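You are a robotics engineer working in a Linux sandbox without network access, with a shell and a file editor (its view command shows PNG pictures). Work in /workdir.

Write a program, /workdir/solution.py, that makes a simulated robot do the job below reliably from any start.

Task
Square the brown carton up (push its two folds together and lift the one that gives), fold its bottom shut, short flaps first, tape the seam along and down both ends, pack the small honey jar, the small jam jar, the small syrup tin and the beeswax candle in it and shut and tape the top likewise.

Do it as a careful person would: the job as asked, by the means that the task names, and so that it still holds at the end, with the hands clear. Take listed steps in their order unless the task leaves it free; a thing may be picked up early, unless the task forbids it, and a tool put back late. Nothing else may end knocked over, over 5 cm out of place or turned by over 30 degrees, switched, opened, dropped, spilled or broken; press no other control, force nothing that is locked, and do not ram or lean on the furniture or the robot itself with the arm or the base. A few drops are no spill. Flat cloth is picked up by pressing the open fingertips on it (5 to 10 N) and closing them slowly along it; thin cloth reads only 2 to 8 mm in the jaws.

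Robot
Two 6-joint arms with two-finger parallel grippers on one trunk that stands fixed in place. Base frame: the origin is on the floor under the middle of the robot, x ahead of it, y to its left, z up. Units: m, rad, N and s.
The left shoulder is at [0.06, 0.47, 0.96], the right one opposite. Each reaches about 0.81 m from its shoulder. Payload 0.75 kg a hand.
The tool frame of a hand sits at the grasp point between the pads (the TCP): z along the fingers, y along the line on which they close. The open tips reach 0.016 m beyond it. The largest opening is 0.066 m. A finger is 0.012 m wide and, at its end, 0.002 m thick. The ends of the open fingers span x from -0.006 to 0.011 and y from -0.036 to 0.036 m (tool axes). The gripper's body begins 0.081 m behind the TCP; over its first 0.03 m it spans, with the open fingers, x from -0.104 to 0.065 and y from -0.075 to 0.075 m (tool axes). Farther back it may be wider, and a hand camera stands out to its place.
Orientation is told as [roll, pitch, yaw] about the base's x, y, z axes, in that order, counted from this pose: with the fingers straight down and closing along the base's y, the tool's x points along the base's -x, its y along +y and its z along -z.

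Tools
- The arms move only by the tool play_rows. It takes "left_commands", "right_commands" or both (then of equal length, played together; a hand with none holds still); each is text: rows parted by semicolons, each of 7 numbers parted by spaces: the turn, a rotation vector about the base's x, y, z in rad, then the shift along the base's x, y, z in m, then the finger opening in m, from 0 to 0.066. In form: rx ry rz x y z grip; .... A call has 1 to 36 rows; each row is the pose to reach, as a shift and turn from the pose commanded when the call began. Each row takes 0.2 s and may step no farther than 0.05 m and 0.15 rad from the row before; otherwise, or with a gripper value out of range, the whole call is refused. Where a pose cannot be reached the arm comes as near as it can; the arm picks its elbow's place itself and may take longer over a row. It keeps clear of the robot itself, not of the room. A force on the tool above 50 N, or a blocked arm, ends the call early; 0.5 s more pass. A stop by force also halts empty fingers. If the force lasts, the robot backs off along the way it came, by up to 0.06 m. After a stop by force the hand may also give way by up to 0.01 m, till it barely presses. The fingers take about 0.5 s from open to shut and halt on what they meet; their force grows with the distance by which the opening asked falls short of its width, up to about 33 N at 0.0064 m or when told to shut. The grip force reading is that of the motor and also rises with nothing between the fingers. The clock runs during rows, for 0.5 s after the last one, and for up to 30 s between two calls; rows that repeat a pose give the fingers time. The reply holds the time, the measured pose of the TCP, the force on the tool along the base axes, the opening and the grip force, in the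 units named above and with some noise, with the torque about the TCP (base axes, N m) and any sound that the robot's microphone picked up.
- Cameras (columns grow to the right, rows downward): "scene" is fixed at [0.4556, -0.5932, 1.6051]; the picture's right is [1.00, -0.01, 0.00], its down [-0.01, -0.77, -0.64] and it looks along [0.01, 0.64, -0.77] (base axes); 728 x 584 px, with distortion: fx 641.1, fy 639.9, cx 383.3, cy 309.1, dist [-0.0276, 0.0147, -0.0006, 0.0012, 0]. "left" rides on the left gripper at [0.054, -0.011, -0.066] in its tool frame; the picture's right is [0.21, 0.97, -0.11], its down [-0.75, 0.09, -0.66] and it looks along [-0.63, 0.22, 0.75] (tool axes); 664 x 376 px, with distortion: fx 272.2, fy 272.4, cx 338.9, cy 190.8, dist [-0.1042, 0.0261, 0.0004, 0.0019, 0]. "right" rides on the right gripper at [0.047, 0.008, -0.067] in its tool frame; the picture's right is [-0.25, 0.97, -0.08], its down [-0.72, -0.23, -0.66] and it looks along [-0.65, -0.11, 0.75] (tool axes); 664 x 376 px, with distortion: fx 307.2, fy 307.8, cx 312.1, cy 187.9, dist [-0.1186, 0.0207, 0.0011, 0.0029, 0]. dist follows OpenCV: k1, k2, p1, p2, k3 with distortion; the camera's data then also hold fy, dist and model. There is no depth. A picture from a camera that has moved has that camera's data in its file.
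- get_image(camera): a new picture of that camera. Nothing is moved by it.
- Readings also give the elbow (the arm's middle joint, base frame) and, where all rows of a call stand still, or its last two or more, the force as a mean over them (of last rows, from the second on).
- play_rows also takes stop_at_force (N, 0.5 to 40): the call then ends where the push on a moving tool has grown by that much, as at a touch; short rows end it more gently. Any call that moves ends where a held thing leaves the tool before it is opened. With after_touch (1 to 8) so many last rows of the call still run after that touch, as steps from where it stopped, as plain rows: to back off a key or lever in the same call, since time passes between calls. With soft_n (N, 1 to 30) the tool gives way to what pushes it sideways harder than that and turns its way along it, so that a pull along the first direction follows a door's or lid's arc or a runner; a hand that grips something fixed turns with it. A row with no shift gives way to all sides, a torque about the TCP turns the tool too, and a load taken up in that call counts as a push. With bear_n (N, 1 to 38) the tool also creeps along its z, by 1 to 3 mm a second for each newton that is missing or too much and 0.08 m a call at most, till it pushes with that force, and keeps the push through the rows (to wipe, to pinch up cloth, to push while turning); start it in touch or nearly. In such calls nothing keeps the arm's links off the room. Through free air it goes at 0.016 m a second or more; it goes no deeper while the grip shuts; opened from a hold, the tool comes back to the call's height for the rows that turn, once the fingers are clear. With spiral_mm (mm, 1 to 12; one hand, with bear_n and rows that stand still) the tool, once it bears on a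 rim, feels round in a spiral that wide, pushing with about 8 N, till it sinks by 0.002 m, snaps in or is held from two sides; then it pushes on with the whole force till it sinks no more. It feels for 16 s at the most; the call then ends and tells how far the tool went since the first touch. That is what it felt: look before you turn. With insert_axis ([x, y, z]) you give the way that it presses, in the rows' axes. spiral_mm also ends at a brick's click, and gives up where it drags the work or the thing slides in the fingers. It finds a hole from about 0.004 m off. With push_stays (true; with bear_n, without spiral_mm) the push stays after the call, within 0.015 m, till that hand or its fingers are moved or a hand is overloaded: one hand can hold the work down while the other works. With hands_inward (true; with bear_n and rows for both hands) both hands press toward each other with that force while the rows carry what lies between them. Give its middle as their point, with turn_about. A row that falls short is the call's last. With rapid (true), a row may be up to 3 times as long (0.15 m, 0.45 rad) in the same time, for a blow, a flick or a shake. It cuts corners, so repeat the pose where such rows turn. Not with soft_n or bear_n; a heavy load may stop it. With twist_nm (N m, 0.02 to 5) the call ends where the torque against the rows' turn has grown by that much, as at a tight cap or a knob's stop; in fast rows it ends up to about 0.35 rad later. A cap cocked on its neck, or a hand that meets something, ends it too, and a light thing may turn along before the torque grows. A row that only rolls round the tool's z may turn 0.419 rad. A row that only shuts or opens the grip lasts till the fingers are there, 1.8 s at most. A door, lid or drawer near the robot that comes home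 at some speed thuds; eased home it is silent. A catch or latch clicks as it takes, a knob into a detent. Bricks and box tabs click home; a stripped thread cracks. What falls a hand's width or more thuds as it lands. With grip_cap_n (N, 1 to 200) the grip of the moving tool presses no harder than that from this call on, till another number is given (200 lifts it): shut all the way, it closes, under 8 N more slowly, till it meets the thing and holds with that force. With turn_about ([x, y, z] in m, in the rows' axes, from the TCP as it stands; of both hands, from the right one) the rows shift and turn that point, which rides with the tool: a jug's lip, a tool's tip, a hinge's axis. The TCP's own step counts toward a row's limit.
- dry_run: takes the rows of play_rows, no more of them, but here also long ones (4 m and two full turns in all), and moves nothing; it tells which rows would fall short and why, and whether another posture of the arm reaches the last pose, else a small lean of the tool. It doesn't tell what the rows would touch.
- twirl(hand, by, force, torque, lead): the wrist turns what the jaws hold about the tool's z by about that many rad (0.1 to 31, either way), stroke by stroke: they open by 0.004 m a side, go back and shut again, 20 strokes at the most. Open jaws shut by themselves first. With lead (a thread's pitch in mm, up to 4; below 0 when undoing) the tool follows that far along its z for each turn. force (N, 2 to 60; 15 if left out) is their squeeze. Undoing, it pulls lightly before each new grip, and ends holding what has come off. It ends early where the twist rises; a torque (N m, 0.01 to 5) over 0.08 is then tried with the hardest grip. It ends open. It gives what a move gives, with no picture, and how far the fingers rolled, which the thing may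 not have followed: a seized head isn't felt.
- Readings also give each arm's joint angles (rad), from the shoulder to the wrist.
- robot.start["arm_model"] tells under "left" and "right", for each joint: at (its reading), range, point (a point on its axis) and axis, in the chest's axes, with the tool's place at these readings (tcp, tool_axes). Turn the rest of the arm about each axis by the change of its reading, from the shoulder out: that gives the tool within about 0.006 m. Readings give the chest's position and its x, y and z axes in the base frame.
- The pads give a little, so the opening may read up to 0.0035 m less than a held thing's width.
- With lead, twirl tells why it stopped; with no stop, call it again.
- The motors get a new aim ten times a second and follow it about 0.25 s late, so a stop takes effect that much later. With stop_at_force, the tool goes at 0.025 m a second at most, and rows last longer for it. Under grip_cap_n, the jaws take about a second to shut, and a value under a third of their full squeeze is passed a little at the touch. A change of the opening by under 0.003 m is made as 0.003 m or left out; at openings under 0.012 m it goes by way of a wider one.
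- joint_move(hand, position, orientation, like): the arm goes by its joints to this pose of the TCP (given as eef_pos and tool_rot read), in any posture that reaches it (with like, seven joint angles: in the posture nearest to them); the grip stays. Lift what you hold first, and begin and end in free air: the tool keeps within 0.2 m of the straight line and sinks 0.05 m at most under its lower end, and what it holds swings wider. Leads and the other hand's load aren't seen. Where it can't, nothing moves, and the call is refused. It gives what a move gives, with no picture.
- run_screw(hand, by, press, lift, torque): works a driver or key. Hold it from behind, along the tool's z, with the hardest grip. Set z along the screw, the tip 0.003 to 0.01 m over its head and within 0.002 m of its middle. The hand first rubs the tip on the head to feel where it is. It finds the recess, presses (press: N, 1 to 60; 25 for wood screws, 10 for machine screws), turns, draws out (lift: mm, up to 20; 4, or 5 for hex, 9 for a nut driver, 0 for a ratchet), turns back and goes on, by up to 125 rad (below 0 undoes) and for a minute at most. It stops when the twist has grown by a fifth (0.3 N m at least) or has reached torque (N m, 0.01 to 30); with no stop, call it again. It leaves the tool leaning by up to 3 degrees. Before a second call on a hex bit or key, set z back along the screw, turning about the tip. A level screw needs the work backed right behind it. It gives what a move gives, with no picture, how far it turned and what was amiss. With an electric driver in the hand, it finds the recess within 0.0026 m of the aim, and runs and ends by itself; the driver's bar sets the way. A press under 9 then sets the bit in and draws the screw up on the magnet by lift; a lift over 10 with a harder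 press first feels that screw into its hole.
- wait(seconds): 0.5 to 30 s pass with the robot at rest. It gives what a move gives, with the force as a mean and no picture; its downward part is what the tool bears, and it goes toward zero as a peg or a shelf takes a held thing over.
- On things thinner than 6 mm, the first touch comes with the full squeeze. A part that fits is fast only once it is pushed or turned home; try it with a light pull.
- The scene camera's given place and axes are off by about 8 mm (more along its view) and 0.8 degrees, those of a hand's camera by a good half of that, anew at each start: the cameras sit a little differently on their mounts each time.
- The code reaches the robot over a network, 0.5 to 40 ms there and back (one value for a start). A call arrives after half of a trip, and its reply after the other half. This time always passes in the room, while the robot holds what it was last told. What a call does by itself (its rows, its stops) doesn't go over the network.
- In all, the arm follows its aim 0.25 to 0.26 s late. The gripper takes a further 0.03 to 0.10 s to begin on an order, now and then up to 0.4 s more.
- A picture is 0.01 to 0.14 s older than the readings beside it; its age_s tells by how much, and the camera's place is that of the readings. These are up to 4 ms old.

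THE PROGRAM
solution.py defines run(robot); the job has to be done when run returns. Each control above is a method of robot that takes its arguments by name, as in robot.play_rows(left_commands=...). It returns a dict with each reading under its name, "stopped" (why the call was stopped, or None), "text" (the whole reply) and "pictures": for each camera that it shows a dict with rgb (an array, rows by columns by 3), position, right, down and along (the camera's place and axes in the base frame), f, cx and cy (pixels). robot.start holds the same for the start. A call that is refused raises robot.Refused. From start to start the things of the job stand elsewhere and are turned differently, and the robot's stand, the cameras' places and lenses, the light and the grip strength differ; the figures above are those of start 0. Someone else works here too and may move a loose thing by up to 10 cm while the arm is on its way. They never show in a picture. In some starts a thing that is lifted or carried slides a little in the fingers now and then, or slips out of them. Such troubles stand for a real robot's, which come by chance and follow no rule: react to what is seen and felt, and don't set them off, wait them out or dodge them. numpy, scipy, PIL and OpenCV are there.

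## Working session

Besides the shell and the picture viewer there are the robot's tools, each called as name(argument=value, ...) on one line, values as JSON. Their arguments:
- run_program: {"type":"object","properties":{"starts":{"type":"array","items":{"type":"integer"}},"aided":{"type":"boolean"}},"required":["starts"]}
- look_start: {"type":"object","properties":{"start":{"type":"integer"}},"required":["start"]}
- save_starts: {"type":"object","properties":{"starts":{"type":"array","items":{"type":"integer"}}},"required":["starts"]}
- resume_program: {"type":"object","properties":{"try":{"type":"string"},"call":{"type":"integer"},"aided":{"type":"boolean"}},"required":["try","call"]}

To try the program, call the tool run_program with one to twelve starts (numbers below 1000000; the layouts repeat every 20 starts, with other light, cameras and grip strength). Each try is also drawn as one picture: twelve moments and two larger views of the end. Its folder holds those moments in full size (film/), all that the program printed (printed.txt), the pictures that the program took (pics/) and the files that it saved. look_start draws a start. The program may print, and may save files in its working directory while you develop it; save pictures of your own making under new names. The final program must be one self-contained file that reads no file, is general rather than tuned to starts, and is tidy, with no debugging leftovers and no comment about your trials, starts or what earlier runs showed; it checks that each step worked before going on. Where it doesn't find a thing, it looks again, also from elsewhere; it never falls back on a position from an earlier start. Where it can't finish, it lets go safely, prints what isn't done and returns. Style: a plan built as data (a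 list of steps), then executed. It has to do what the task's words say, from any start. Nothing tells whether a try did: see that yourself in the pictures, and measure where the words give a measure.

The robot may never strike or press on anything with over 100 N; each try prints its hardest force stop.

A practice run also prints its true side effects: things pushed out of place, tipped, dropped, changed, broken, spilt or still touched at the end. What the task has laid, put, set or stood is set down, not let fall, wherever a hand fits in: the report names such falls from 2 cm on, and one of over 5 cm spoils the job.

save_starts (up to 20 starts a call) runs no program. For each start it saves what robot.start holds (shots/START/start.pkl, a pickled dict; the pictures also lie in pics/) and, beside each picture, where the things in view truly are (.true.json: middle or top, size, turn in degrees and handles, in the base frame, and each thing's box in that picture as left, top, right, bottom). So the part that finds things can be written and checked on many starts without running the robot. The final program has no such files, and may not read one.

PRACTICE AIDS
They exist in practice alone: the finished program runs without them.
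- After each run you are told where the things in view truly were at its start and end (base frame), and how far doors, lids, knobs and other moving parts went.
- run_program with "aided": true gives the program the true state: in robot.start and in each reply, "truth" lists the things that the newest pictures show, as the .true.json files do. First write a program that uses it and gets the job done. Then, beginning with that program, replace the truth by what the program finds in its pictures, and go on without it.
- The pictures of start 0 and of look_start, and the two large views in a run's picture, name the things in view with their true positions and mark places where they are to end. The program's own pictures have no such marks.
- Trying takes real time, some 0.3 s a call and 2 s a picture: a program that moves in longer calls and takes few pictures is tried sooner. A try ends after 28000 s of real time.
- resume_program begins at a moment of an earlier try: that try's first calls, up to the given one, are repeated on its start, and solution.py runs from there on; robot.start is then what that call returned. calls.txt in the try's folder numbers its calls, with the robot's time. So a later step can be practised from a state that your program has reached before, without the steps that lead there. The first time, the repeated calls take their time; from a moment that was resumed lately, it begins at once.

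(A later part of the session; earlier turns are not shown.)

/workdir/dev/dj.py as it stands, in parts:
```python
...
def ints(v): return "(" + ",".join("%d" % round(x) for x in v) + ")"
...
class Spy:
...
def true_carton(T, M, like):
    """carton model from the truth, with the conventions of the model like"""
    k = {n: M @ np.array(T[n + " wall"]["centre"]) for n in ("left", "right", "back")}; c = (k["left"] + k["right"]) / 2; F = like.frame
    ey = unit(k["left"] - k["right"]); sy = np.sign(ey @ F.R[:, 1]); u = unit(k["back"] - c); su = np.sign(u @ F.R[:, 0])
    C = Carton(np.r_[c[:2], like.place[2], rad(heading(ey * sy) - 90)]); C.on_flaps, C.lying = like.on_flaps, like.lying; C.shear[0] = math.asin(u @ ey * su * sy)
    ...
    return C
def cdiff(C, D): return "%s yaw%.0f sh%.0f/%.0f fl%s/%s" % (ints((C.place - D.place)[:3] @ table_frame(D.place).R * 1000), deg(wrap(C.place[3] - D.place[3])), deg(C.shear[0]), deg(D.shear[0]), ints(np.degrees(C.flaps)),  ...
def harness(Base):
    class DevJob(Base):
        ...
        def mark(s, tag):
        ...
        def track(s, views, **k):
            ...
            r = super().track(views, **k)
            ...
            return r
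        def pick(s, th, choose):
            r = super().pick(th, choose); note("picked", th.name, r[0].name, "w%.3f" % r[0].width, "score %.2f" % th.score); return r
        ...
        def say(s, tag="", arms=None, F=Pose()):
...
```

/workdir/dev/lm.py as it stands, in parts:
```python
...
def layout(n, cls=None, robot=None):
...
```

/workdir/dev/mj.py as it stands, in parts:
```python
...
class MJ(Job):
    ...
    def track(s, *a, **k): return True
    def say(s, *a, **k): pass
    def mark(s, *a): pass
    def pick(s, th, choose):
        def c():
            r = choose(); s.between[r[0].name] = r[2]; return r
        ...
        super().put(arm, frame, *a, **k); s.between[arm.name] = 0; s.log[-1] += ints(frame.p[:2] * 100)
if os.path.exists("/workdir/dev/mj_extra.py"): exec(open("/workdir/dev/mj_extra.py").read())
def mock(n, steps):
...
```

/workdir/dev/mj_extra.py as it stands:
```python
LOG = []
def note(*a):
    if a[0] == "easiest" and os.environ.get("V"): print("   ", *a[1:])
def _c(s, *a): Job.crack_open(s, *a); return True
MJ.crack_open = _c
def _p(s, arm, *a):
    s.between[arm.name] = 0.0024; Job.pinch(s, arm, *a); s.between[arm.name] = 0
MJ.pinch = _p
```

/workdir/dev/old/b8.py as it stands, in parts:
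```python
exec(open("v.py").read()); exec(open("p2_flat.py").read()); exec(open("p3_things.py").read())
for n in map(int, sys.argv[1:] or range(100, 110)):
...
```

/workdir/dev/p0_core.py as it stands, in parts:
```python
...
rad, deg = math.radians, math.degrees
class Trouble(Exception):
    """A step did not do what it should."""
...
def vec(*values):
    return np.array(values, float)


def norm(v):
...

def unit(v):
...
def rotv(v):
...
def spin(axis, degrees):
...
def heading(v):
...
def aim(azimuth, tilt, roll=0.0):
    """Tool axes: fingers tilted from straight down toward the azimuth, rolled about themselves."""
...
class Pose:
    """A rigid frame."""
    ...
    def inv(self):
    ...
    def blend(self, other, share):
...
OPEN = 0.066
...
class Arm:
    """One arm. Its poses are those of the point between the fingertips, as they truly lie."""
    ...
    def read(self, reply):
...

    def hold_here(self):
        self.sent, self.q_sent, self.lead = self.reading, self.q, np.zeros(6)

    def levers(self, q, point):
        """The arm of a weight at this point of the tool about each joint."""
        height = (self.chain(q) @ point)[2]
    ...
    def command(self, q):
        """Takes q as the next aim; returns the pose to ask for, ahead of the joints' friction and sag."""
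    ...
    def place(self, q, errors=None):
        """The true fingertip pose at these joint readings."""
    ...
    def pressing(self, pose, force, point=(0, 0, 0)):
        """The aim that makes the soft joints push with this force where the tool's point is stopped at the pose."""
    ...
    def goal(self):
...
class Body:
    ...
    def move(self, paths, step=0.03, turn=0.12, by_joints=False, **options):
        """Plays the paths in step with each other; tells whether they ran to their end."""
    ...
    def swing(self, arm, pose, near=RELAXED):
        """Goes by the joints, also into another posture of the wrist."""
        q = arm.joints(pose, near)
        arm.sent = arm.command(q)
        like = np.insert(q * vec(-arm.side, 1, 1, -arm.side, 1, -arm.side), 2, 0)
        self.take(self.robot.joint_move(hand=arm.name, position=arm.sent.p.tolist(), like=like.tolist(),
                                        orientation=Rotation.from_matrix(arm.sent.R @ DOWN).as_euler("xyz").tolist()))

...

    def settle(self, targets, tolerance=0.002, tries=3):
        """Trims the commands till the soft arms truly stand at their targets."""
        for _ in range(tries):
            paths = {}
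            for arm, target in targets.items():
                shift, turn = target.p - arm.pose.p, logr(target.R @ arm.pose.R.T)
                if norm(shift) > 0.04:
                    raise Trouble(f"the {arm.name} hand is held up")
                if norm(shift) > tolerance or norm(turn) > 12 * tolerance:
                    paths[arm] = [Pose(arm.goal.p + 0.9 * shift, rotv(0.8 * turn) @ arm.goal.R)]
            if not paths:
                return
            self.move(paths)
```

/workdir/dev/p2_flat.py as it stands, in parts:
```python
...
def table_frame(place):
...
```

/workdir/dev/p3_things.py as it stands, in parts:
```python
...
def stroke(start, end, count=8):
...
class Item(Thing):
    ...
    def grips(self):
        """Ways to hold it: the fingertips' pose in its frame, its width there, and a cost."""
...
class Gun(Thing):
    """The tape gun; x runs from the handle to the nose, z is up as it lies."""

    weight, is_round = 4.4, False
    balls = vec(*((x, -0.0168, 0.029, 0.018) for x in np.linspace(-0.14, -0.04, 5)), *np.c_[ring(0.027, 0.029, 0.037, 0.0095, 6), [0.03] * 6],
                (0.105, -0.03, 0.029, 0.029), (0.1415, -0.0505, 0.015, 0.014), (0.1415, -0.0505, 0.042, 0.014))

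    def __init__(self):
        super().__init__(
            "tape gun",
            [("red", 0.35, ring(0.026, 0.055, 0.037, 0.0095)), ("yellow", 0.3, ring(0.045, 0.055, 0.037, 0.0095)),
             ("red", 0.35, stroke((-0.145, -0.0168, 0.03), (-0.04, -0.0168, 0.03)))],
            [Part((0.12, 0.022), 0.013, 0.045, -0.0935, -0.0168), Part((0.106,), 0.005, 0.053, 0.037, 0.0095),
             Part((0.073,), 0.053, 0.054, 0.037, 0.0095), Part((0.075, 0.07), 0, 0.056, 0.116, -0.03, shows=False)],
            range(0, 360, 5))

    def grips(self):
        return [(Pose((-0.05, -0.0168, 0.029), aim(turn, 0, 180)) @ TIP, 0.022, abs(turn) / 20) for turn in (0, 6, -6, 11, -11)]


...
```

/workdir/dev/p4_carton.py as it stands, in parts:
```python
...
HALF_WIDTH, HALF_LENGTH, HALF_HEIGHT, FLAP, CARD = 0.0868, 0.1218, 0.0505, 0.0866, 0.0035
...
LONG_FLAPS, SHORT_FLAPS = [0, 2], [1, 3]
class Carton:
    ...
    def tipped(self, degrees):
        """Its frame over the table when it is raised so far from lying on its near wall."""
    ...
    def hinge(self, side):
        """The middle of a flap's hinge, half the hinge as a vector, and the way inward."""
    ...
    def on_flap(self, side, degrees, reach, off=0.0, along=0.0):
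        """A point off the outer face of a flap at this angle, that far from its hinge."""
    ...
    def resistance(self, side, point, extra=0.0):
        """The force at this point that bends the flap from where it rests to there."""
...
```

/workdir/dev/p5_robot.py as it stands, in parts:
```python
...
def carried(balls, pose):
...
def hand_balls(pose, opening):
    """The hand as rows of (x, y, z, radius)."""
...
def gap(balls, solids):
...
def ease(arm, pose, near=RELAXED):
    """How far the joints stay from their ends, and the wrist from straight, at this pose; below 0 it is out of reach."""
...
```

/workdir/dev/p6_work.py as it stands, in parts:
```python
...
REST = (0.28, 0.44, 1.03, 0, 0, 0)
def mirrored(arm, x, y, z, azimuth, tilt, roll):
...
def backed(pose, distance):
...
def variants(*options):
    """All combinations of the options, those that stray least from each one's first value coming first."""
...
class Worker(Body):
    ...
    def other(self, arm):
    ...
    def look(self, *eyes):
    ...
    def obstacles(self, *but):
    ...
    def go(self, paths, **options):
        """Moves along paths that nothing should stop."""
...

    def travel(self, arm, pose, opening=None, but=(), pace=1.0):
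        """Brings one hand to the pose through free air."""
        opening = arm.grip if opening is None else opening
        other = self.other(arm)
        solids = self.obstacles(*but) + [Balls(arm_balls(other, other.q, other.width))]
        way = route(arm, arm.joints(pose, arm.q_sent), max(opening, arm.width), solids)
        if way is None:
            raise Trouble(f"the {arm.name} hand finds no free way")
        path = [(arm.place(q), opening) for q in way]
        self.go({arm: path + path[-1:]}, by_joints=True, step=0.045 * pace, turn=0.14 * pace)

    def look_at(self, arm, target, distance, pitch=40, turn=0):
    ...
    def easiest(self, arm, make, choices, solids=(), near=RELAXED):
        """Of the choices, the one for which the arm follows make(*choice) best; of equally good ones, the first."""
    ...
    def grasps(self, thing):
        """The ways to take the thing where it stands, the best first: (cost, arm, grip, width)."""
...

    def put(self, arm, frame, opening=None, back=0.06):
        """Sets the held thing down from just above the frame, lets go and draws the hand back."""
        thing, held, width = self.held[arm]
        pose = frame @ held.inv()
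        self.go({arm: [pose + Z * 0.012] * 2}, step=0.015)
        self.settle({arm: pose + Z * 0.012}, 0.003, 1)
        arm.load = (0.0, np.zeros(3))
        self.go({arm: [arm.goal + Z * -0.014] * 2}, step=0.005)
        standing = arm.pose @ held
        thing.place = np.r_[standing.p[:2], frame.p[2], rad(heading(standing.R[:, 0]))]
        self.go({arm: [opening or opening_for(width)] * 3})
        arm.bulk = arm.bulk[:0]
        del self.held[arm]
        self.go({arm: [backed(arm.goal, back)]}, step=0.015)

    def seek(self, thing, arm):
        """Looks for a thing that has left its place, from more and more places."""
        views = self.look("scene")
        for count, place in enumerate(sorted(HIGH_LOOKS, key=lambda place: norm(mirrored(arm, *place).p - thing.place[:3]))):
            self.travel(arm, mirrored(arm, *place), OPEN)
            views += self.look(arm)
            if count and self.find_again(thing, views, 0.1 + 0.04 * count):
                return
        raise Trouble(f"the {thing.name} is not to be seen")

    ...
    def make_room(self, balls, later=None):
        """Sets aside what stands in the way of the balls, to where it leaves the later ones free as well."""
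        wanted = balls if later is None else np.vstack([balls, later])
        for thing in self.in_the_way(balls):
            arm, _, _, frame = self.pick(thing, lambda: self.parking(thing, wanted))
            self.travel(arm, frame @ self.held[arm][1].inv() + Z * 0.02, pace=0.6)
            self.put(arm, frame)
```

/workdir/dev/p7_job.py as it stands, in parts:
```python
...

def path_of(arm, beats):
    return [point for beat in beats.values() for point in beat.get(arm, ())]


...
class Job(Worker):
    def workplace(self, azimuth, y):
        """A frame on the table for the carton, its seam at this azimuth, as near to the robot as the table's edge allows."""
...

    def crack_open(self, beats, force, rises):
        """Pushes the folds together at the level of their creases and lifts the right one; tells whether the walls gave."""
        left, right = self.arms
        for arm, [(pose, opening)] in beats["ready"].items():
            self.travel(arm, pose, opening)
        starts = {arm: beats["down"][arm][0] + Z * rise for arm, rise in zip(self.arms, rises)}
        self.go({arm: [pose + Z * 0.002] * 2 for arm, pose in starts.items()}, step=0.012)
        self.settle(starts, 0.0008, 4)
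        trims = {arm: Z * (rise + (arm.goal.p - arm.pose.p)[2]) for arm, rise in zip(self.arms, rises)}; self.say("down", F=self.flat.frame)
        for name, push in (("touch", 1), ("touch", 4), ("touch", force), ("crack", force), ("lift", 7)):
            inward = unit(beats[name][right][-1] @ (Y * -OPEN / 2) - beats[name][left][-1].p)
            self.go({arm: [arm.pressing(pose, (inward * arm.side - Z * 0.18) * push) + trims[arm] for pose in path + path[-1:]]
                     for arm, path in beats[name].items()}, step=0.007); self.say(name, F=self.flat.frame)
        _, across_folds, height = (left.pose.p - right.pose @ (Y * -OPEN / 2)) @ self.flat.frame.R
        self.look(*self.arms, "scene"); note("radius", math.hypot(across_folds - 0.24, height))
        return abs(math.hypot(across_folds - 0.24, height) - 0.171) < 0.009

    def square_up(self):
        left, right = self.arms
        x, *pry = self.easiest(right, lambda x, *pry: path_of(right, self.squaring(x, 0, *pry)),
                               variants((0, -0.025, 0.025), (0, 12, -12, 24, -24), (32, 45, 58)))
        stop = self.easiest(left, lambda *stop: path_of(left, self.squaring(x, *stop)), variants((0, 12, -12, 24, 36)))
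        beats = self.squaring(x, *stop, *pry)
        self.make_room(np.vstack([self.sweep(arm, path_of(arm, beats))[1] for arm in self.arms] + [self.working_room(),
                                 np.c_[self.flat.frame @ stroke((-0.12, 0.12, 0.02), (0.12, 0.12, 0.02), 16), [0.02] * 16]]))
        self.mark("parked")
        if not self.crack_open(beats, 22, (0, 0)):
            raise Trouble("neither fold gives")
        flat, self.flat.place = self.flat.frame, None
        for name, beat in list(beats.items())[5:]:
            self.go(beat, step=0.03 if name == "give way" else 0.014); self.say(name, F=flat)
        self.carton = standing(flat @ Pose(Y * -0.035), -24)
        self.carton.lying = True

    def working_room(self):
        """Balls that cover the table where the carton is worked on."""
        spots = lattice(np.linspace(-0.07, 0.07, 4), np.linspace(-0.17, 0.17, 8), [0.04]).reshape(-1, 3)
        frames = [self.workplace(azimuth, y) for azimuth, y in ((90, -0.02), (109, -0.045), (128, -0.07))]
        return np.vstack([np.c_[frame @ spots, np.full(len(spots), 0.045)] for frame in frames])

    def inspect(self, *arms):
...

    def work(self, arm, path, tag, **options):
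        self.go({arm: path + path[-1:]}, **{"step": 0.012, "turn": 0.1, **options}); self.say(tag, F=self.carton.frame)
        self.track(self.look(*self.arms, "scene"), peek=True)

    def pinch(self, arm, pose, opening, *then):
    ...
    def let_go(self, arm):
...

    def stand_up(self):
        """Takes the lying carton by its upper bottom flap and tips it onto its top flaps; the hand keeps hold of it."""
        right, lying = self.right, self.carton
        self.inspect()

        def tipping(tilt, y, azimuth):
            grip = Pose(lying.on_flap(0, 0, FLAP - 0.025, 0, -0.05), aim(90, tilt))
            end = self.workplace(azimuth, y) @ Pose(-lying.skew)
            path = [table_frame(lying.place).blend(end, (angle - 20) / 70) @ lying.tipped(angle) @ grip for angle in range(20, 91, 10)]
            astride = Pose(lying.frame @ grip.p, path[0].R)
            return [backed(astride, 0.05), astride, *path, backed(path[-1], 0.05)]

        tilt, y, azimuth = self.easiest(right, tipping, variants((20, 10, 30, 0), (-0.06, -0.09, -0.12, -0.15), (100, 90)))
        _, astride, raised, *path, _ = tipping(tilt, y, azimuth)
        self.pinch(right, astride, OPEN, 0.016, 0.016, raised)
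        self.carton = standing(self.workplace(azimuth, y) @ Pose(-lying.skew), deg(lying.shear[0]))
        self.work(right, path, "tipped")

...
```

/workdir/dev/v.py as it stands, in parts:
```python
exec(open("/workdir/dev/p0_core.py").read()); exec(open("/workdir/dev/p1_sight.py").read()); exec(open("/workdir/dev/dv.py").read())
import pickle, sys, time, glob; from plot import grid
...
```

```bash
cd /workdir/dev; cat > /tmp/t.py <<'E'
exec(open("/workdir/dev/lm.py").read())
print(" ".join("%d:%.0f/%.0f" % (n, j.workplace(128, -0.07).p[0] * 1e3, j.workplace(90, 0).p[0] * 1e3) for n in range(20) for j in [layout(n)]))
j = layout(7); L, R = j.arms
ROLLER = vec(0.1415, -0.0505, 0.029); grip = j.gun.grips()[0][0]; NEG = vec(0.1, -0.05, 1.85, 0, -0.3, -0.5)
def nose(lean): return spin(Z, 90) @ spin(Y, lean) @ np.column_stack([-Z, -X, Y])
for top in (0.19, 0.106):
  for x in (0.41, 0.46, 0.5):
    for az, y in ((128, -0.07), (118, -0.05), (138, -0.07), (128, -0.03)):
        C = Pose((x, y, 0.735 + top), spin(Z, az - 90)); G = lambda y, z, l: C @ Pose((0, y, z), nose(l)) @ Pose(-ROLLER) @ grip
        P = [G(-0.16, -0.045, -35), G(-0.136, -0.012, -35), G(-0.112, 0.012, 0), G(0.03, 0.012, 20), G(0.118, 0.012, 50), G(0.136, -0.05, 65), G(0.17, 0.06, 30)]
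        H = [C @ Pose((0, 0.02, 0), aim(-90, 45)), C @ Pose((0.02, 0, 0), aim(-125, 55)), C @ Pose((0.15, 0.1, 0.06), aim(-120, 50))]
        print(top, x, az, y, "R ease", ints([100 * ease(R, p, NEG) for p in P]), "rad", ints([100 * norm((p.p - R.shoulder)[:2]) for p in P]), "L", ints([100 * ease(L, p) for p in H]))
E
python3 /tmp/t.py
```

```text
0:440/425 1:410/410 2:410/410 3:410/410 4:410/410 5:410/410 6:410/410 7:410/410 8:410/410 9:410/410 10:410/410 11:410/410 12:445/450 13:410/410 14:410/410 15:415/425 16:410/410 17:410/410 18:410/410 19:410/410
0.19 0.41 128 -0.07 R ease (70,61,28,42,68,44,62) rad (57,56,54,56,64,67,63) L (20,47,68)
0.19 0.41 118 -0.05 R ease (68,56,30,60,45,11,48) rad (53,53,53,59,69,72,68) L (18,53,72)
0.19 0.41 138 -0.07 R ease (69,65,37,29,59,61,47) rad (62,61,56,55,60,62,60) L (30,27,45)
0.19 0.41 128 -0.03 R ease (64,55,24,43,58,30,62) rad (59,58,56,60,67,70,67) L (13,49,72)
0.19 0.46 128 -0.07 R ease (64,56,27,33,59,43,51) rad (62,61,58,59,66,68,65) L (26,44,73)
0.19 0.46 118 -0.05 R ease (61,51,25,49,41,7,39) rad (58,57,57,62,71,74,70) L (27,37,54)
0.19 0.46 138 -0.07 R ease (55,61,38,23,50,60,36) rad (67,65,61,58,62,64,62) L (32,37,53)
0.19 0.46 128 -0.03 R ease (58,50,21,33,56,29,52) rad (63,63,60,62,69,72,69) L (18,53,78)
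0.19 0.5 128 -0.07 R ease (58,52,25,26,51,41,43) rad (66,65,62,62,67,70,67) L (33,29,59)
0.19 0.5 118 -0.05 R ease (56,47,20,41,36,0,26) rad (62,61,60,64,73,76,72) L (35,19,32)
0.19 0.5 138 -0.07 R ease (42,53,37,19,42,59,28) rad (70,69,64,61,63,65,63) L (37,41,60)
0.19 0.5 128 -0.03 R ease (52,45,18,25,49,26,44) rad (67,66,64,65,71,73,71) L (25,41,65)
0.106 0.41 128 -0.07 R ease (64,75,55,62,58,27,68) rad (57,56,54,56,64,67,63) L (0,41,55)
0.106 0.41 118 -0.05 R ease (67,76,58,71,35,-5,47) rad (53,53,53,59,69,72,68) L (-2,39,61)
0.106 0.41 138 -0.07 R ease (51,62,58,55,73,42,59) rad (62,61,56,55,60,62,60) L (14,22,33)
0.106 0.41 128 -0.03 R ease (63,73,52,59,46,14,60) rad (59,58,56,60,67,70,67) L (-8,44,60)
0.106 0.46 128 -0.07 R ease (54,65,51,53,56,26,58) rad (62,61,58,59,66,68,65) L (6,31,62)
0.106 0.46 118 -0.05 R ease (66,75,51,62,32,-9,43) rad (58,57,57,62,71,74,70) L (8,25,46)
0.106 0.46 138 -0.07 R ease (39,50,55,49,65,41,49) rad (67,65,61,58,62,64,62) L (14,29,41)
0.106 0.46 128 -0.03 R ease (53,63,46,51,44,13,56) rad (63,63,60,62,69,72,69) L (-3,39,67)
0.106 0.5 128 -0.07 R ease (45,55,46,47,54,24,50) rad (66,65,62,62,67,70,67) L (13,18,50)
0.106 0.5 118 -0.05 R ease (58,68,46,54,28,-17,39) rad (62,61,60,64,73,76,72) L (17,9,30)
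0.106 0.5 138 -0.07 R ease (27,39,52,45,59,40,42) rad (70,69,64,61,63,65,63) L (18,29,47)
0.106 0.5 128 -0.03 R ease (43,53,41,43,41,10,48) rad (67,66,64,65,71,73,71) L (5,28,55)
```

```bash
cd /workdir/dev; cp p7_job.py old/p7_planT.py; python3 - <<'E'
import re
def sub(f, a, b):
    s = open(f).read(); assert s.count(a) == 1, (f, a, s.count(a)); open(f, "w").write(s.replace(a, b))
sub("p0_core.py", '''    def hold_here(self):
        self.sent, self.q_sent, self.lead = self.reading, self.q, np.zeros(6)
''', '''    def hold_here(self):
        """After a stop the robot holds the arm by an aim of its own, which is only roughly known till the next swing."""
        self.q_sent, self.lead, self.adrift = self.q, np.zeros(6), True
        self.sent = self.command(self.q)
''')
sub("p0_core.py", '''        arm.sent = arm.command(q)
        like''', '''        arm.sent, arm.adrift = arm.command(q), False
        like''')
sub("p0_core.py", '''    def settle(self''', '''    def feel(self, arm, way, most):
        """Advances the hand in small steps till something holds it up; tells whether anything did."""
        lags = []
        while len(lags) * 0.003 < most:
            stopped = not self.move({arm: [arm.goal + way * 0.003]})
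            lags.append((arm.goal.p - arm.pose.p) @ way)
            if stopped or lags[-1] - min(lags) > 0.0025:
                note("feel", np.round(np.array(lags) * 1000, 1), ints(arm.force)); return True
        return False

    def settle(self''')
sub("p6_work.py", '''        self.go({arm: path + path[-1:]}, by_joints=True, step=0.045 * pace, turn=0.14 * pace)
''', '''        pace = 0.55 if arm in self.held else 1
        self.go({arm: path + path[-1:]}, by_joints=True, step=0.045 * pace, turn=0.14 * pace)
        if arm.adrift:
            self.swing(arm, pose, arm.q_sent)
''')
sub("p6_work.py", "def travel(self, arm, pose, opening=None, but=(), pace=1.0):", "def travel(self, arm, pose, opening=None):")
sub("p6_work.py", "solids = self.obstacles(*but) + [Balls", "solids = self.obstacles() + [Balls")
s = open("p6_work.py").read()
a, b = s.index("    def put(self"), s.index("    def seek(self")
s = s[:a] + '''    def put(self, arm, frame):
        """Lowers the held thing from above the frame till it stands, and lets go of it."""
        thing, held, width = self.held[arm]
        above = frame @ held.inv() + Z * 0.018
        self.go({arm: [above] * 2}, step=0.012)
        self.settle({arm: above}, 0.003, 1)
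        if not self.feel(arm, -Z, 0.04):
            raise Trouble(f"the {thing.name} finds nothing to stand on")
        standing = arm.pose @ held; note("put", thing.name, ints((standing.p - frame.p) * 1000))
        thing.place = np.r_[standing.p[:2], frame.p[2], rad(heading(standing.R[:, 0]))]
        self.empty(arm)
        self.go({arm: [(arm.pose, min(width + 0.014, OPEN))] * 3 + [arm.pose + Z * 0.05]}, step=0.012)

    def empty(self, arm):
        del self.held[arm]
        arm.bulk, arm.load = arm.bulk[:0], (0.0, np.zeros(3))

''' + s[b:]
s = s.replace("self.held[arm][1].inv() + Z * 0.02, pace=0.6)", "self.held[arm][1].inv() + Z * 0.025)")
open("p6_work.py", "w").write(s)
sub("p3_things.py", "    weight, is_round = 4.4, False\n", "    weight, is_round, roller = 4.4, False, vec(0.1415, -0.0505, 0.029)\n")

s = open("p7_job.py").read()
s = s.replace('''def path_of(arm, beats):''', '''# Where the carton is worked on: the azimuth of its seam and the y of its middle.
ACROSS, ASLANT = (90, 0.0), (133, -0.07)
# For each try at the flat carton: the push on its folds, and how much higher than usual the left and the right hand meet them.
SQUEEZES = ((22, -0.001, 0), (26, -0.002, 0.002), (26, 0, -0.002), (30, -0.003, 0), (30, 0.001, 0.003))
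# The posture in which the right wrist bends through to its other side, with the gun hanging nose down.
GUN_UP = vec(0.0, -0.05, 1.85, 0, 0.3, -0.5)
GUN_READY = GUN_UP * (1, 1, 1, 1, -1, 1)
SLOTS = ((0.033, -0.066), (-0.033, -0.066), (0.033, -0.001), (-0.033, -0.001))


def path_of(arm, beats):''')
a, b = s.index("    def crack_open"), s.index("    def square_up")
s = s[:a] + '''    def crack_open(self, beats, force, *rises):
        """Pushes the folds together at the level of their creases and lifts the right one, if it gives."""
        left, right = self.arms

        def squeeze(name, push):
            inward = unit(beats[name][right][-1] @ (Y * -OPEN / 2) - beats[name][left][-1].p)
            self.go({arm: [arm.pressing(pose, (inward * arm.side - Z * 0.18) * push) + Z * trims[arm] for pose in path + path[-1:]]
                     for arm, path in beats[name].items()}, step=0.007); self.say(name, F=self.flat.frame)
            return ((left.pose.p - right.pose @ (Y * -OPEN / 2)) @ self.flat.frame.R)[1:]

        trims = dict(zip(self.arms, rises))
        for name, push in [("down", 0)] * 2 + [("touch", 0)] * 2:
            squeeze(name, push)
            for arm, rise in zip(self.arms, rises):
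                trims[arm] += 0.8 * (beats[name][arm][0].p[2] + rise - arm.pose.p[2])
        squeeze("touch", 4)
        span = norm(squeeze("touch", force))
        if abs(span - 0.411) > 0.01:
            raise Trouble("a hand has missed its fold")
        given = span - norm(squeeze("crack", force)); note("span %.4f given %.4f" % (span, given))
        if given < 0.003:
            squeeze("touch", 7)
            squeeze("down", 0)
            raise Trouble("the fold does not give")
        if given > 0.022 or abs(norm(squeeze("lift", 7) - (0.24, 0)) - 0.171) > 0.009:
            raise Trouble("a hand has slipped off its fold")

''' + s[b:]
s = s.replace('''        if not self.crack_open(beats, 22, (0, 0)):
            raise Trouble("neither fold gives")
''', '''        for arm, [(pose, opening)] in beats["ready"].items():
            self.travel(arm, pose, opening)
        self.crack_open(beats, *SQUEEZES[0])
''')
s = s.replace("for azimuth, y in ((90, -0.02), (109, -0.045), (128, -0.07))]", "for azimuth, y in stroke(ACROSS, ASLANT, 3)]")
s = s[:s.index("    def stand_up")] + '''    def tip_up(self):
        """Takes the lying carton by its upper bottom flap and tips it onto its top flaps; the hand keeps hold of it."""
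        right, lying = self.right, self.carton

        def tipping(tilt, y, azimuth):
            grip = Pose(lying.on_flap(0, 0, FLAP - 0.025, 0, -0.05), aim(90, tilt))
            end = self.workplace(azimuth, y) @ Pose(-lying.skew)
            path = [table_frame(lying.place).blend(end, (angle - 20) / 70) @ lying.tipped(angle) @ grip for angle in range(20, 91, 10)]
            astride = Pose(lying.frame @ grip.p, path[0].R)
            return [backed(astride, 0.05), astride, *path, backed(path[-1], 0.05)]

        tilt, y, azimuth = self.easiest(right, tipping, variants((20, 10, 30, 0), (-0.04, -0.06, -0.09, -0.12), (90, 100)))
        _, astride, raised, *path, _ = tipping(tilt, y, azimuth)
        self.pinch(right, astride, OPEN, 0.016, 0.016, raised)
        self.carton = standing(self.workplace(azimuth, y) @ Pose(-lying.skew), deg(lying.shear[0]))
        self.work({right: path}, "tipped")

    def bending(self, arm, side, path, extra=0.0):
        """Aims that move the fingertips along the path over a flap with the push that its crease takes."""
        frame = self.carton.frame
        return [arm.pressing(pose, frame.R @ self.carton.resistance(side, frame.inv() @ pose.p, extra)) for pose in path]

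    def brace(self):
        """With the right hand holding the far flap, pushes the carton square and creases the left short flap, which keeps it so."""
        left, right = self.arms
        self.inspect(left)
        clearance = 0.03 + HALF_WIDTH * max(0, -math.tan(self.carton.shear[0]))
        carton = standing(table_frame(self.carton.place) @ Pose(self.carton.skew))

        def push(angle, off=0.003):
            return carton.frame @ Pose(carton.on_flap(1, angle, 0.055, off, -0.024), aim(-90, 50))

        self.travel(left, push(0, clearance), OPEN)
        self.carton, hold = carton, right.goal
        self.work({left: [push(0)]}, "square")
        self.work({left: self.bending(left, 1, [push(15), push(30), push(45)]), right: [right.pressing(hold, carton.frame.R[:, 1] * 2)]}, "brace")
        self.work({left: [push(20), push(0, 0.02)], right: [hold]}, "off")
        self.let_go(right)
        carton.flaps[1] = rad(25)

    def stand_up(self):
        self.inspect()
        self.tip_up()
        self.brace()

    def clamping(self, arm, frame, tilt, roll=0, height=0.025, off=0.0):
        """The open fingertips on the end wall of a carton at this frame."""
        return frame @ Pose((0, arm.side * (HALF_LENGTH + 0.003 + off), height), aim(-90 * arm.side, tilt, roll))

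    def carry(self, paths, carton, force):
        """Clamps the carton by its end walls at the paths' second poses and lets go of it at their last but one."""
        for arm, path in paths.items():
            self.travel(arm, path[0], OPEN)
        self.settle({arm: path[0] for arm, path in paths.items()}, 0.003, 1)
        inward = [unit(b.p - a.p) for a, b in zip(paths[self.left], paths[self.right])][1:]
        self.work({arm: [path[1], arm.pressing(path[1], inward[0] * arm.side * force)] for arm, path in paths.items()}, "clamped")
        self.carton = carton
        self.work({arm: [arm.pressing(pose, way * arm.side * force) for pose, way in zip(path[1:-1], inward)] for arm, path in paths.items()}, "carried")
        self.go({arm: path[-2:] for arm, path in paths.items()}, step=0.01)

    def bring(self, station, leeway):
        """Slides the carton to its workplace, unless it stands near enough to it."""
        target = self.workplace(*station)
        for _ in range(3):
            self.inspect()
            carton = standing(target, 0, self.carton.on_flaps)
            carton.flaps, start = self.carton.flaps, self.carton.frame
            if max(norm(carton.frame @ end - start @ end) for end in (Y * 0.12, Y * -0.12)) < leeway:
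                return
            paths = {}
            for arm in self.arms:
                def sliding(tilt):
                    return [self.clamping(arm, start.blend(carton.frame, share), tilt, off=off)
                            for share, off in ((0, 0.03), *((i / 5, 0) for i in range(6)), (1, 0.03))]

                paths[arm] = sliding(*self.easiest(arm, sliding, variants((45, 35, 28, 22))))
            self.carry(paths, carton, 7)
        raise Trouble("the carton does not stay at its workplace")

    def fold_short(self):
        """Folds both short flaps against each other, as far in as they go, so that they spring back no higher than level."""
        self.bring(ACROSS, 0.075)
        carton = self.carton
        firsts = 1.6 * np.degrees(carton.flaps) * (carton.flaps > carton.flaps[SHORT_FLAPS].min() + 0.2)
        paths = {}
        for arm, side, last in zip(self.arms, SHORT_FLAPS, (145, 145 if carton.on_flaps else 100)):
            def push(angle, lean, off=0.003):
                reach, tilt = np.interp(angle, (40, 80, 145), (0.063, 0.045, 0.04)), np.interp(angle, (100, 145), (55, 20))
                return carton.frame @ Pose(carton.on_flap(side, angle, reach, off), aim(-90 * arm.side, min(tilt, lean)))

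            def folding(lean):
                rest = deg(carton.flaps[side])
                angles = np.clip((*range(0, 136, 15), 145, 120, 90), max(rest, min(firsts[side], 90)), last)
                return [push(rest, lean, 0.025), push(rest, lean), *(push(angle, lean) for angle in angles), push(last * 0.55, lean, 0.03)]

            paths[arm, side] = folding(*self.easiest(arm, folding, variants((55, 48, 42))))
            self.travel(arm, paths[arm, side][0], 0.0)
        for part, extra in ((slice(1, 6), 0), (slice(6, 9), 0), (slice(9, -3), 0), (slice(-4, -3), 0.15)):
            self.work({arm: self.bending(arm, side, path[part], extra) for (arm, side), path in paths.items()}, "short", step=0.01)
        self.go({arm: path[-3:] for (arm, _), path in paths.items()}, step=0.015)
        carton.flaps[SHORT_FLAPS] = np.radians((84, 84 if carton.on_flaps else 58))

    def fold_long(self):
        """Turns the far flap over the short ones while the right of them is held down, then folds both long flaps flat."""
        left, right = self.arms
        self.bring(ASLANT, 0.02); self.mark("aslant")
        carton = self.carton
        frame = carton.frame

        def gripped(angle):
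            return frame @ Pose(carton.hinge(0)[0], spin(Y, -angle)) @ Pose((0, 0.07, 0.014), aim(-90, 41))

        def short(tilt, turn):
            return [frame @ Pose(carton.on_flap(3, angle, 0.042, 0.003), aim(90 + turn, tilt))
                    for angle in np.linspace(deg(carton.flaps[3]) - 30, 95, 5)]

        def near(turn, tilt):
            points = [vec(-HALF_WIDTH - off, 0, 0.035) for off in (0.03, 0.004, 0.02)]
            points += [carton.on_flap(2, angle, np.interp(angle, (45, 90), (0.068, 0.052)), 0.003) for angle in range(-15, 91, 15)]
            return [frame @ Pose(point, aim(turn, tilt)) for point in points]

        def far(turn, tilt):
            return [frame @ Pose(carton.on_flap(0, angle, np.interp(angle, (45, 90), (0.062, 0.04)), 0.003, 0.01), aim(turn, tilt))
                    for angle in (-5, *range(15, 91, 15))]

        rest = deg(carton.flaps[0])
        self.pinch(left, gripped(rest), 0.04)
        self.go({right: [0.0]})
        first, *holding = short(*self.easiest(right, short, variants((55, 48), (0, -12, -24)), carton.solids()[4:7]))
        self.travel(right, first)
        self.work({right: self.bending(right, 3, holding)}, "short held")
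        self.work({left: [gripped(angle) for angle in np.linspace(rest, 48, 4)]}, "far 48")
        carton.flaps[[0, 1, 3]] = np.radians([42, 87, 87])
        self.go({right: [backed(holding[-1], 0.05)]})
        first, backing, *second = near(*self.easiest(right, near, variants((20, 35, 5, 50), (36, 28, 20))))
        self.travel(right, first)
        self.go({left: [gripped(25)], right: [backing]}, step=0.012)
        self.go({left: [0.04] * 3 + [left.goal + frame.R @ vec(0, 0.07, 0.02)]}, step=0.02)
        carton.flaps[0] = rad(25)
        self.go({left: [0.0]}); self.say("let go", F=frame)
        first, *folding = far(*self.easiest(left, far, variants((-103, -90, -115), (38, 45, 30))))
        self.travel(left, first)
        self.work({left: self.bending(left, 0, folding[:3]), right: [right.pressing(backing, frame.R[:, 0] * 2)]}, "far 45")
        self.work({left: self.bending(left, 0, folding[3:]) + [left.pressing(folding[-1], Z * -20)], right: [backing]}, "far 90")
        self.work({right: second[:2] + self.bending(right, 2, second[2:5])}, "near 30")
        self.work({right: self.bending(right, 2, second[5:]) + [right.pressing(second[-1], Z * -9)]}, "near 90")
        self.go({right: [second[-1] + Z * 0.06]}, step=0.015)
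        self.go({left: [folding[-1], folding[-1] + Z * 0.06]}, step=0.015)
        carton.flaps[:] = np.radians([52, 87, 52, 87])

    # ------------------------------------------------------------ taping

    def take_gun(self):
        right = self.right

        def grasp():
            ways = [way[1:] for way in self.grasps(self.gun) if way[1] is right]
            if not ways:
                raise Trouble("the right hand cannot get at the tape gun")
            return *ways[0], self.gun.frame

        *_, home = self.pick(self.gun, grasp)
        self.travel(right, right.place(GUN_UP))
        self.swing(right, right.place(GUN_READY), GUN_READY)
        return home

    def return_gun(self, home):
        right = self.right
        self.travel(right, right.place(GUN_READY))
        self.swing(right, right.place(GUN_UP), GUN_UP)
        self.travel(right, home @ self.held[right][1].inv() + Z * 0.04)
        self.put(right, home)

    def gun_at(self, top, y, z, lean):
        """The hand's pose that has the roller's axis at (y, z) over the seam, the handle leading by the lean."""
        nose_down = spin(-X, lean) @ np.column_stack([-Z, -Y, -X])
        return top @ Pose((0, y, z), nose_down) @ Pose(-self.gun.roller) @ self.held[self.right][1].inv()

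    def roll(self, top, normal, force, stations):
        """Rolls through the stations (y, z, lean), pressing on a face; tells how much farther out than thought the face lies."""
        right, out, normal = self.right, 0.01, top.R @ normal
        roller = self.held[right][1] @ self.gun.roller
        for station in [stations[0]] * 2 + list(stations):
            pose = self.gun_at(top, *station)
            self.go({right: [right.pressing(pose + normal * out, normal * -force, roller)]}, step=0.007, turn=0.06)
            out = np.clip((right.pose @ roller - pose @ roller) @ normal, -0.025, 0.025); self.gunsay("roll %d" % (out * 1000), top)
        return out

    def lay_tape(self):
        """Lays one strip up the right end wall, along the seam and down the left end wall, and tears it off."""
        left, right = self.arms
        self.inspect(left)
        top, end = self.carton.frame @ Pose(Z * (HALF_HEIGHT + CARD / 2)), HALF_LENGTH + 0.014

        def astride(turn, tilt):
            return [top @ Pose((0, 0.02, z), aim(-90 + turn, tilt)) for z in (0.075, 0.02, 0.002)]

        def behind(tilt):
            return [top @ Pose((x, y, z), aim(-125, tilt)) for x, y, z in ((0.15, 0.06, 0.05), (0.03, 0, 0.03), (0.025, 0, 0.002))]

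        def swoop(*stations):
            self.go({right: [self.gun_at(top, *station) for station in stations]}, step=0.01, turn=0.08); self.gunsay("swoop", top)

        over, lower, hold = astride(*self.easiest(left, astride, variants((0, -12), (45, 38, 30))))
        self.travel(left, over, OPEN)
        self.work({left: [lower, (hold, 0.04), left.pressing(hold, Z * -22)]}, "held")
        self.carton.flaps[:] = rad(90)
        self.travel(right, self.gun_at(top, -end - 0.04, -0.03, -35)); self.mark("start")
        top += top.R[:, 1] * -self.roll(top, -Y, 5.5, stroke((-end, -0.042, -35), (-end, -0.01, -35), 3))
        swoop((-end - 0.012, -0.005, -35), (-end, 0.03, -20), (-0.11, 0.03, 0))
        self.roll(top, Z, 9, stroke((-0.11, 0.012, 0), (-0.04, 0.012, 0), 3))
        aside, lower, hold_again = behind(*self.easiest(left, behind, variants((55, 48, 62))))
        self.go({left: [hold, over, (aside, 0.0)]}, step=0.02)
        self.roll(top, Z, 8, stroke((-0.04, 0.012, 0), (0.122, 0.012, 50), 7))
        swoop((0.122, 0.03, 50), (end, 0.026, 60), (end + 0.02, 0, 65), (end + 0.02, -0.012, 65))
        self.work({left: [lower, hold_again, left.pressing(hold_again, Z * -22)]}, "again", step=0.02)
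        self.roll(top, Y, 5.5, stroke((end, -0.012, 65), (end, -0.05, 65), 3))
        swoop((0.16, -0.05, 60), (0.17, -0.04, 30), (0.17, 0.07, 30))
        self.go({left: [hold_again, lower, aside]}, step=0.02)

    def tape(self):
        if self.right not in self.held:
            self.bring(ASLANT, 0.025)
            self.travel(self.left, mirrored(self.left, *REST))
            self.home = self.take_gun(); self.mark("gun")
        self.lay_tape(); self.mark("laid")
        self.return_gun(self.home)

    # ------------------------------------------------------------ turning over and packing

    def turn_over(self):
        self.bring(ACROSS, 0.025); self.mark("across")
        foot = table_frame(self.carton.place)
        stages = [(0.125, 60, 0, 0.03), (0.125, 60, 0, 0), *((0.21, 90, turn, 0) for turn in range(0, 181, 15)), (0.12, 75, 180, 0),
                  (0.063, 65, 180, 0), (0.063, 65, 180, 0.03)]
        self.carry({arm: [self.clamping(arm, foot, tilt, 180 + arm.side * turn, height, off) for height, tilt, turn, off in stages]
                    for arm in self.arms}, standing(foot, 0, False), 9)

    def packing(self, item):
        """A grasp of the item, and a frame in the carton at which that hand can set it down."""
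        floor = self.carton.frame @ Pose(Z * (1.5 * CARD - HALF_HEIGHT))
        solids = self.obstacles(item, self.table)
        others = [solid for other in self.items if other is not item for solid in other.solids()]
        options = []
        for cost, arm, grip, width in self.grasps(item):
            kind = (arm, *grip.R[2].round(2), width)
            if kind in (option[-1] for option in options):
                continue
            options.append((math.inf, kind))
            for slot, azimuth in itertools.product(SLOTS, range(0, 360, 15)):
                frame = floor @ Pose((*slot, 0), spin(Z, azimuth - heading(grip.R[:, 2])))
                pose = frame @ grip
                slack = min(ease(arm, pose + Z * rise) for rise in (0, 0.1, 0.21))
                if slack > 0.04 and gap(carried(item.balls, frame), others) > 0:
                    room = gap(np.vstack([hand_balls(pose + Z * rise, min(width + 0.014, OPEN)) for rise in np.arange(0, 0.1, 0.015)]), solids)
                    options.append((cost + max(0, 0.3 - slack) + 200 * max(0, 0.012 - room) + 10 * arm.side * -slot[1] + 0.66 * (arm.side < 0), room, arm, grip, width, frame, kind))
        best = min(options, key=lambda option: option[0], default=[math.inf])
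        if best[0] > 4:
            raise Trouble(f"no hand gets the {item.name} into the carton")
        note("easiest", "packing %.1f" % best[0], "%.3f" % best[1], best[2].name, ints(floor.inv() @ best[5].p * 1000))
        return best[2:-1]

    def pack(self, number):
        item = self.items[int(number)]
        self.bring(ACROSS, 0.03)
        arm, _, _, frame = self.pick(item, lambda: self.packing(item))
        pose = frame @ self.held[arm][1].inv()
        self.travel(self.other(arm), mirrored(self.other(arm), *REST))
        self.travel(arm, pose + Z * 0.21)
        self.go({arm: [pose + Z * 0.09] * 2}, step=0.02)
        self.settle({arm: pose + Z * 0.09}, 0.002, 2)
        self.put(arm, frame)
        self.go({arm: [pose + Z * 0.18]})
'''
s = s.replace('''    def work(self, arm, path, tag, **options):
        self.go({arm: path + path[-1:]}, **{"step": 0.012, "turn": 0.1, **options}); self.say(tag, F=self.carton.frame)
        self.track(self.look(*self.arms, "scene"), peek=True)
''', '''    def work(self, paths, tag, step=0.012):
        self.go({arm: path + path[-1:] for arm, path in paths.items()}, step=step, turn=0.1); self.peek(tag)
''')
open("p7_job.py", "w").write(s)

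sub("dj.py", '''        def pick(s, th, choose):''', '''        def peek(s, tag):
            s.say(tag, F=s.carton.frame)
            if s.robot.T: note("   ", cdiff(s.carton, true_carton(s.robot.T, s.M, s.carton)).split(" fl")[0])
        def gunsay(s, tag, top):
            R = s.right; held = s.held[R][1]; G = R.pose @ held; g = s.robot.fresh.get("red tape gun"); t = ""
            if g and "handles" in g:
                dc = G.inv() @ (s.M @ np.array(g["centre"])) - Z * 0.029; dh = G.inv() @ (s.M @ np.array(g["handles"][0])) - vec(-.094, -.0168, 0.029); w = np.cross(X, dc - dh) / 0.094
                D = true_carton(s.robot.T, s.M, s.carton).frame @ Pose(Z * (HALF_HEIGHT + CARD / 2))
                t = "true%s slip%s%s carton%s" % (ints(D.inv() @ (G @ Pose(dc + Z * 0.029, rotv(w)) @ (s.gun.roller - Z * 0.029)) * 1000), ints(dc * 1000), ints(np.degrees(w[1:])), ints(top.inv() @ D.p * 1000))
            note(tag, ints(top.inv() @ (G @ s.gun.roller) * 1000), "F" + ints(R.force @ top.R), t)
        def pick(s, th, choose):''')
sub("mj.py", "    def say(s, *a, **k): pass\n", "    def say(s, *a, **k): pass\n    peek = gunsay = say\n    def feel(s, arm, way, most): s.move({arm: [arm.goal + way * 0.018]}); return True\n")
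sub("mj_extra.py", "def _c(s, *a): Job.crack_open(s, *a); return True\nMJ.crack_open = _c\n", "")
E
python3 - <<'E'
import sys; sys.path.insert(0,"/workdir/dev")
exec(open("/workdir/dev/w.py").read())
print(np.abs(spin(Z, 90) @ spin(Y, 30) @ np.column_stack([-Z, -X, Y]) - spin(-X, 30) @ np.column_stack([-Z, -Y, -X])).max())
E
echo 'ALL="square_up stand_up fold_short fold_long tape turn_over pack:a:0 pack:b:1 pack:c:2 pack:d:3 fold_short:top fold_long:top tape:top"' > all.sh; . ./all.sh; V=1 python3 mj.py "$ALL" 8
```

```text
6.123233995736766e-17
    <lambda> (0, 0, 32) 0.1
    <lambda> (0,) 0.1
8 square_up a hand has missed its fold ['square_up:97', 'crack_open:77'] hon(37,-32)(32,-36) syr(60,22)(58,38)
```

```bash
cd /workdir/dev; cat >> mj_extra.py <<'E'
def _c(s, *a):
    keep = Arm.pressing; Arm.pressing = lambda arm, pose, *a: pose
    try: Job.crack_open(s, *a)
    finally: Arm.pressing = keep
MJ.crack_open = _c
E
. ./all.sh; V=1 python3 mj.py "$ALL" 8
```

```text
    <lambda> (0, 0, 32) 0.1
    <lambda> (0,) 0.1
    tipping (20, -0.04, 90) 0.0
    folding (55,) 0.0
    folding (55,) 0.0
    sliding (35,) 0.2
    sliding (45,) 0.1
    short (55, 0) 0.0
    near (20, 28) 0.0
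    far (-103, 38) 0.0
    astride (0, 45) 0.0
    behind (55,) 0.0
    sliding (35,) 0.2
    sliding (45,) 0.1
    packing 1.6 0.009 right (-33,-1,0)
    packing 3.1 -0.003 left (33,-1,0)
8 pack:c:2 no hand gets the syrup tin into the carton ['pack:392', 'pick:212', '<lambda>:392', 'packing:385'] hon(37,-32)(32,-36) syr(60,22)(58,38) tap(45,-45)(45,-45) hon(32,-36)(38,0) jam(61,29)(44,0)/workdir/dev/p0_core.py:223: UserWarning: Gimbal lock detected. Setting third angle to zero since it is not possible to uniquely determine all angles.
  return self.play(rows, **options)
```

```bash
cd /workdir/dev; sed -i '1a import warnings; warnings.simplefilter("ignore")' mj.py; time ./m2 "square_up stand_up fold_short fold_long tape turn_over fold_short:top fold_long:top tape:top"; ./mkd survey square_up stand_up fold_short fold_long tape turn_over
```

```text
0 fold_long the right hand finds no free way ['fold_long:232', 'bring:191', 'inspect:112', 'look_at:84', 'travel:70'] hon(40,28)(43,42) jam(42,-26)(44,-33) can(57,-24)(55,-34)
11 tape the right arm does not reach [ 0.337 -0.539  0.798] (joints [-0.24  0.13  2.35 -0.    0.66  3.07]) ['tape:353', 'return_gun:297', 'travel:73', 'go:60'] hon(37,-36)(32,-40) can(44,16)(56,24) tap(39,-53)
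12 fold_long the right hand finds no way to do it ['fold_long:232', 'bring:202', 'easiest:173'] hon(60,18)(62,23) syr(47,-34)(43,-40)
ok:  1:545s/8s 2:522s/7s 3:547s/7s 4:560s/8s 5:518s/6s 6:530s/7s 7:522s/7s 8:548s/7s 9:521s/7s 10:519s/6s 13:514s/6s 14:521s/6s 15:527s/7s 16:532s/7s 17:531s/7s 18:515s/5s 19:546s/7s
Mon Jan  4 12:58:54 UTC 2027
real	1m9.693s
user	2m4.219s
sys	0m4.491s
```

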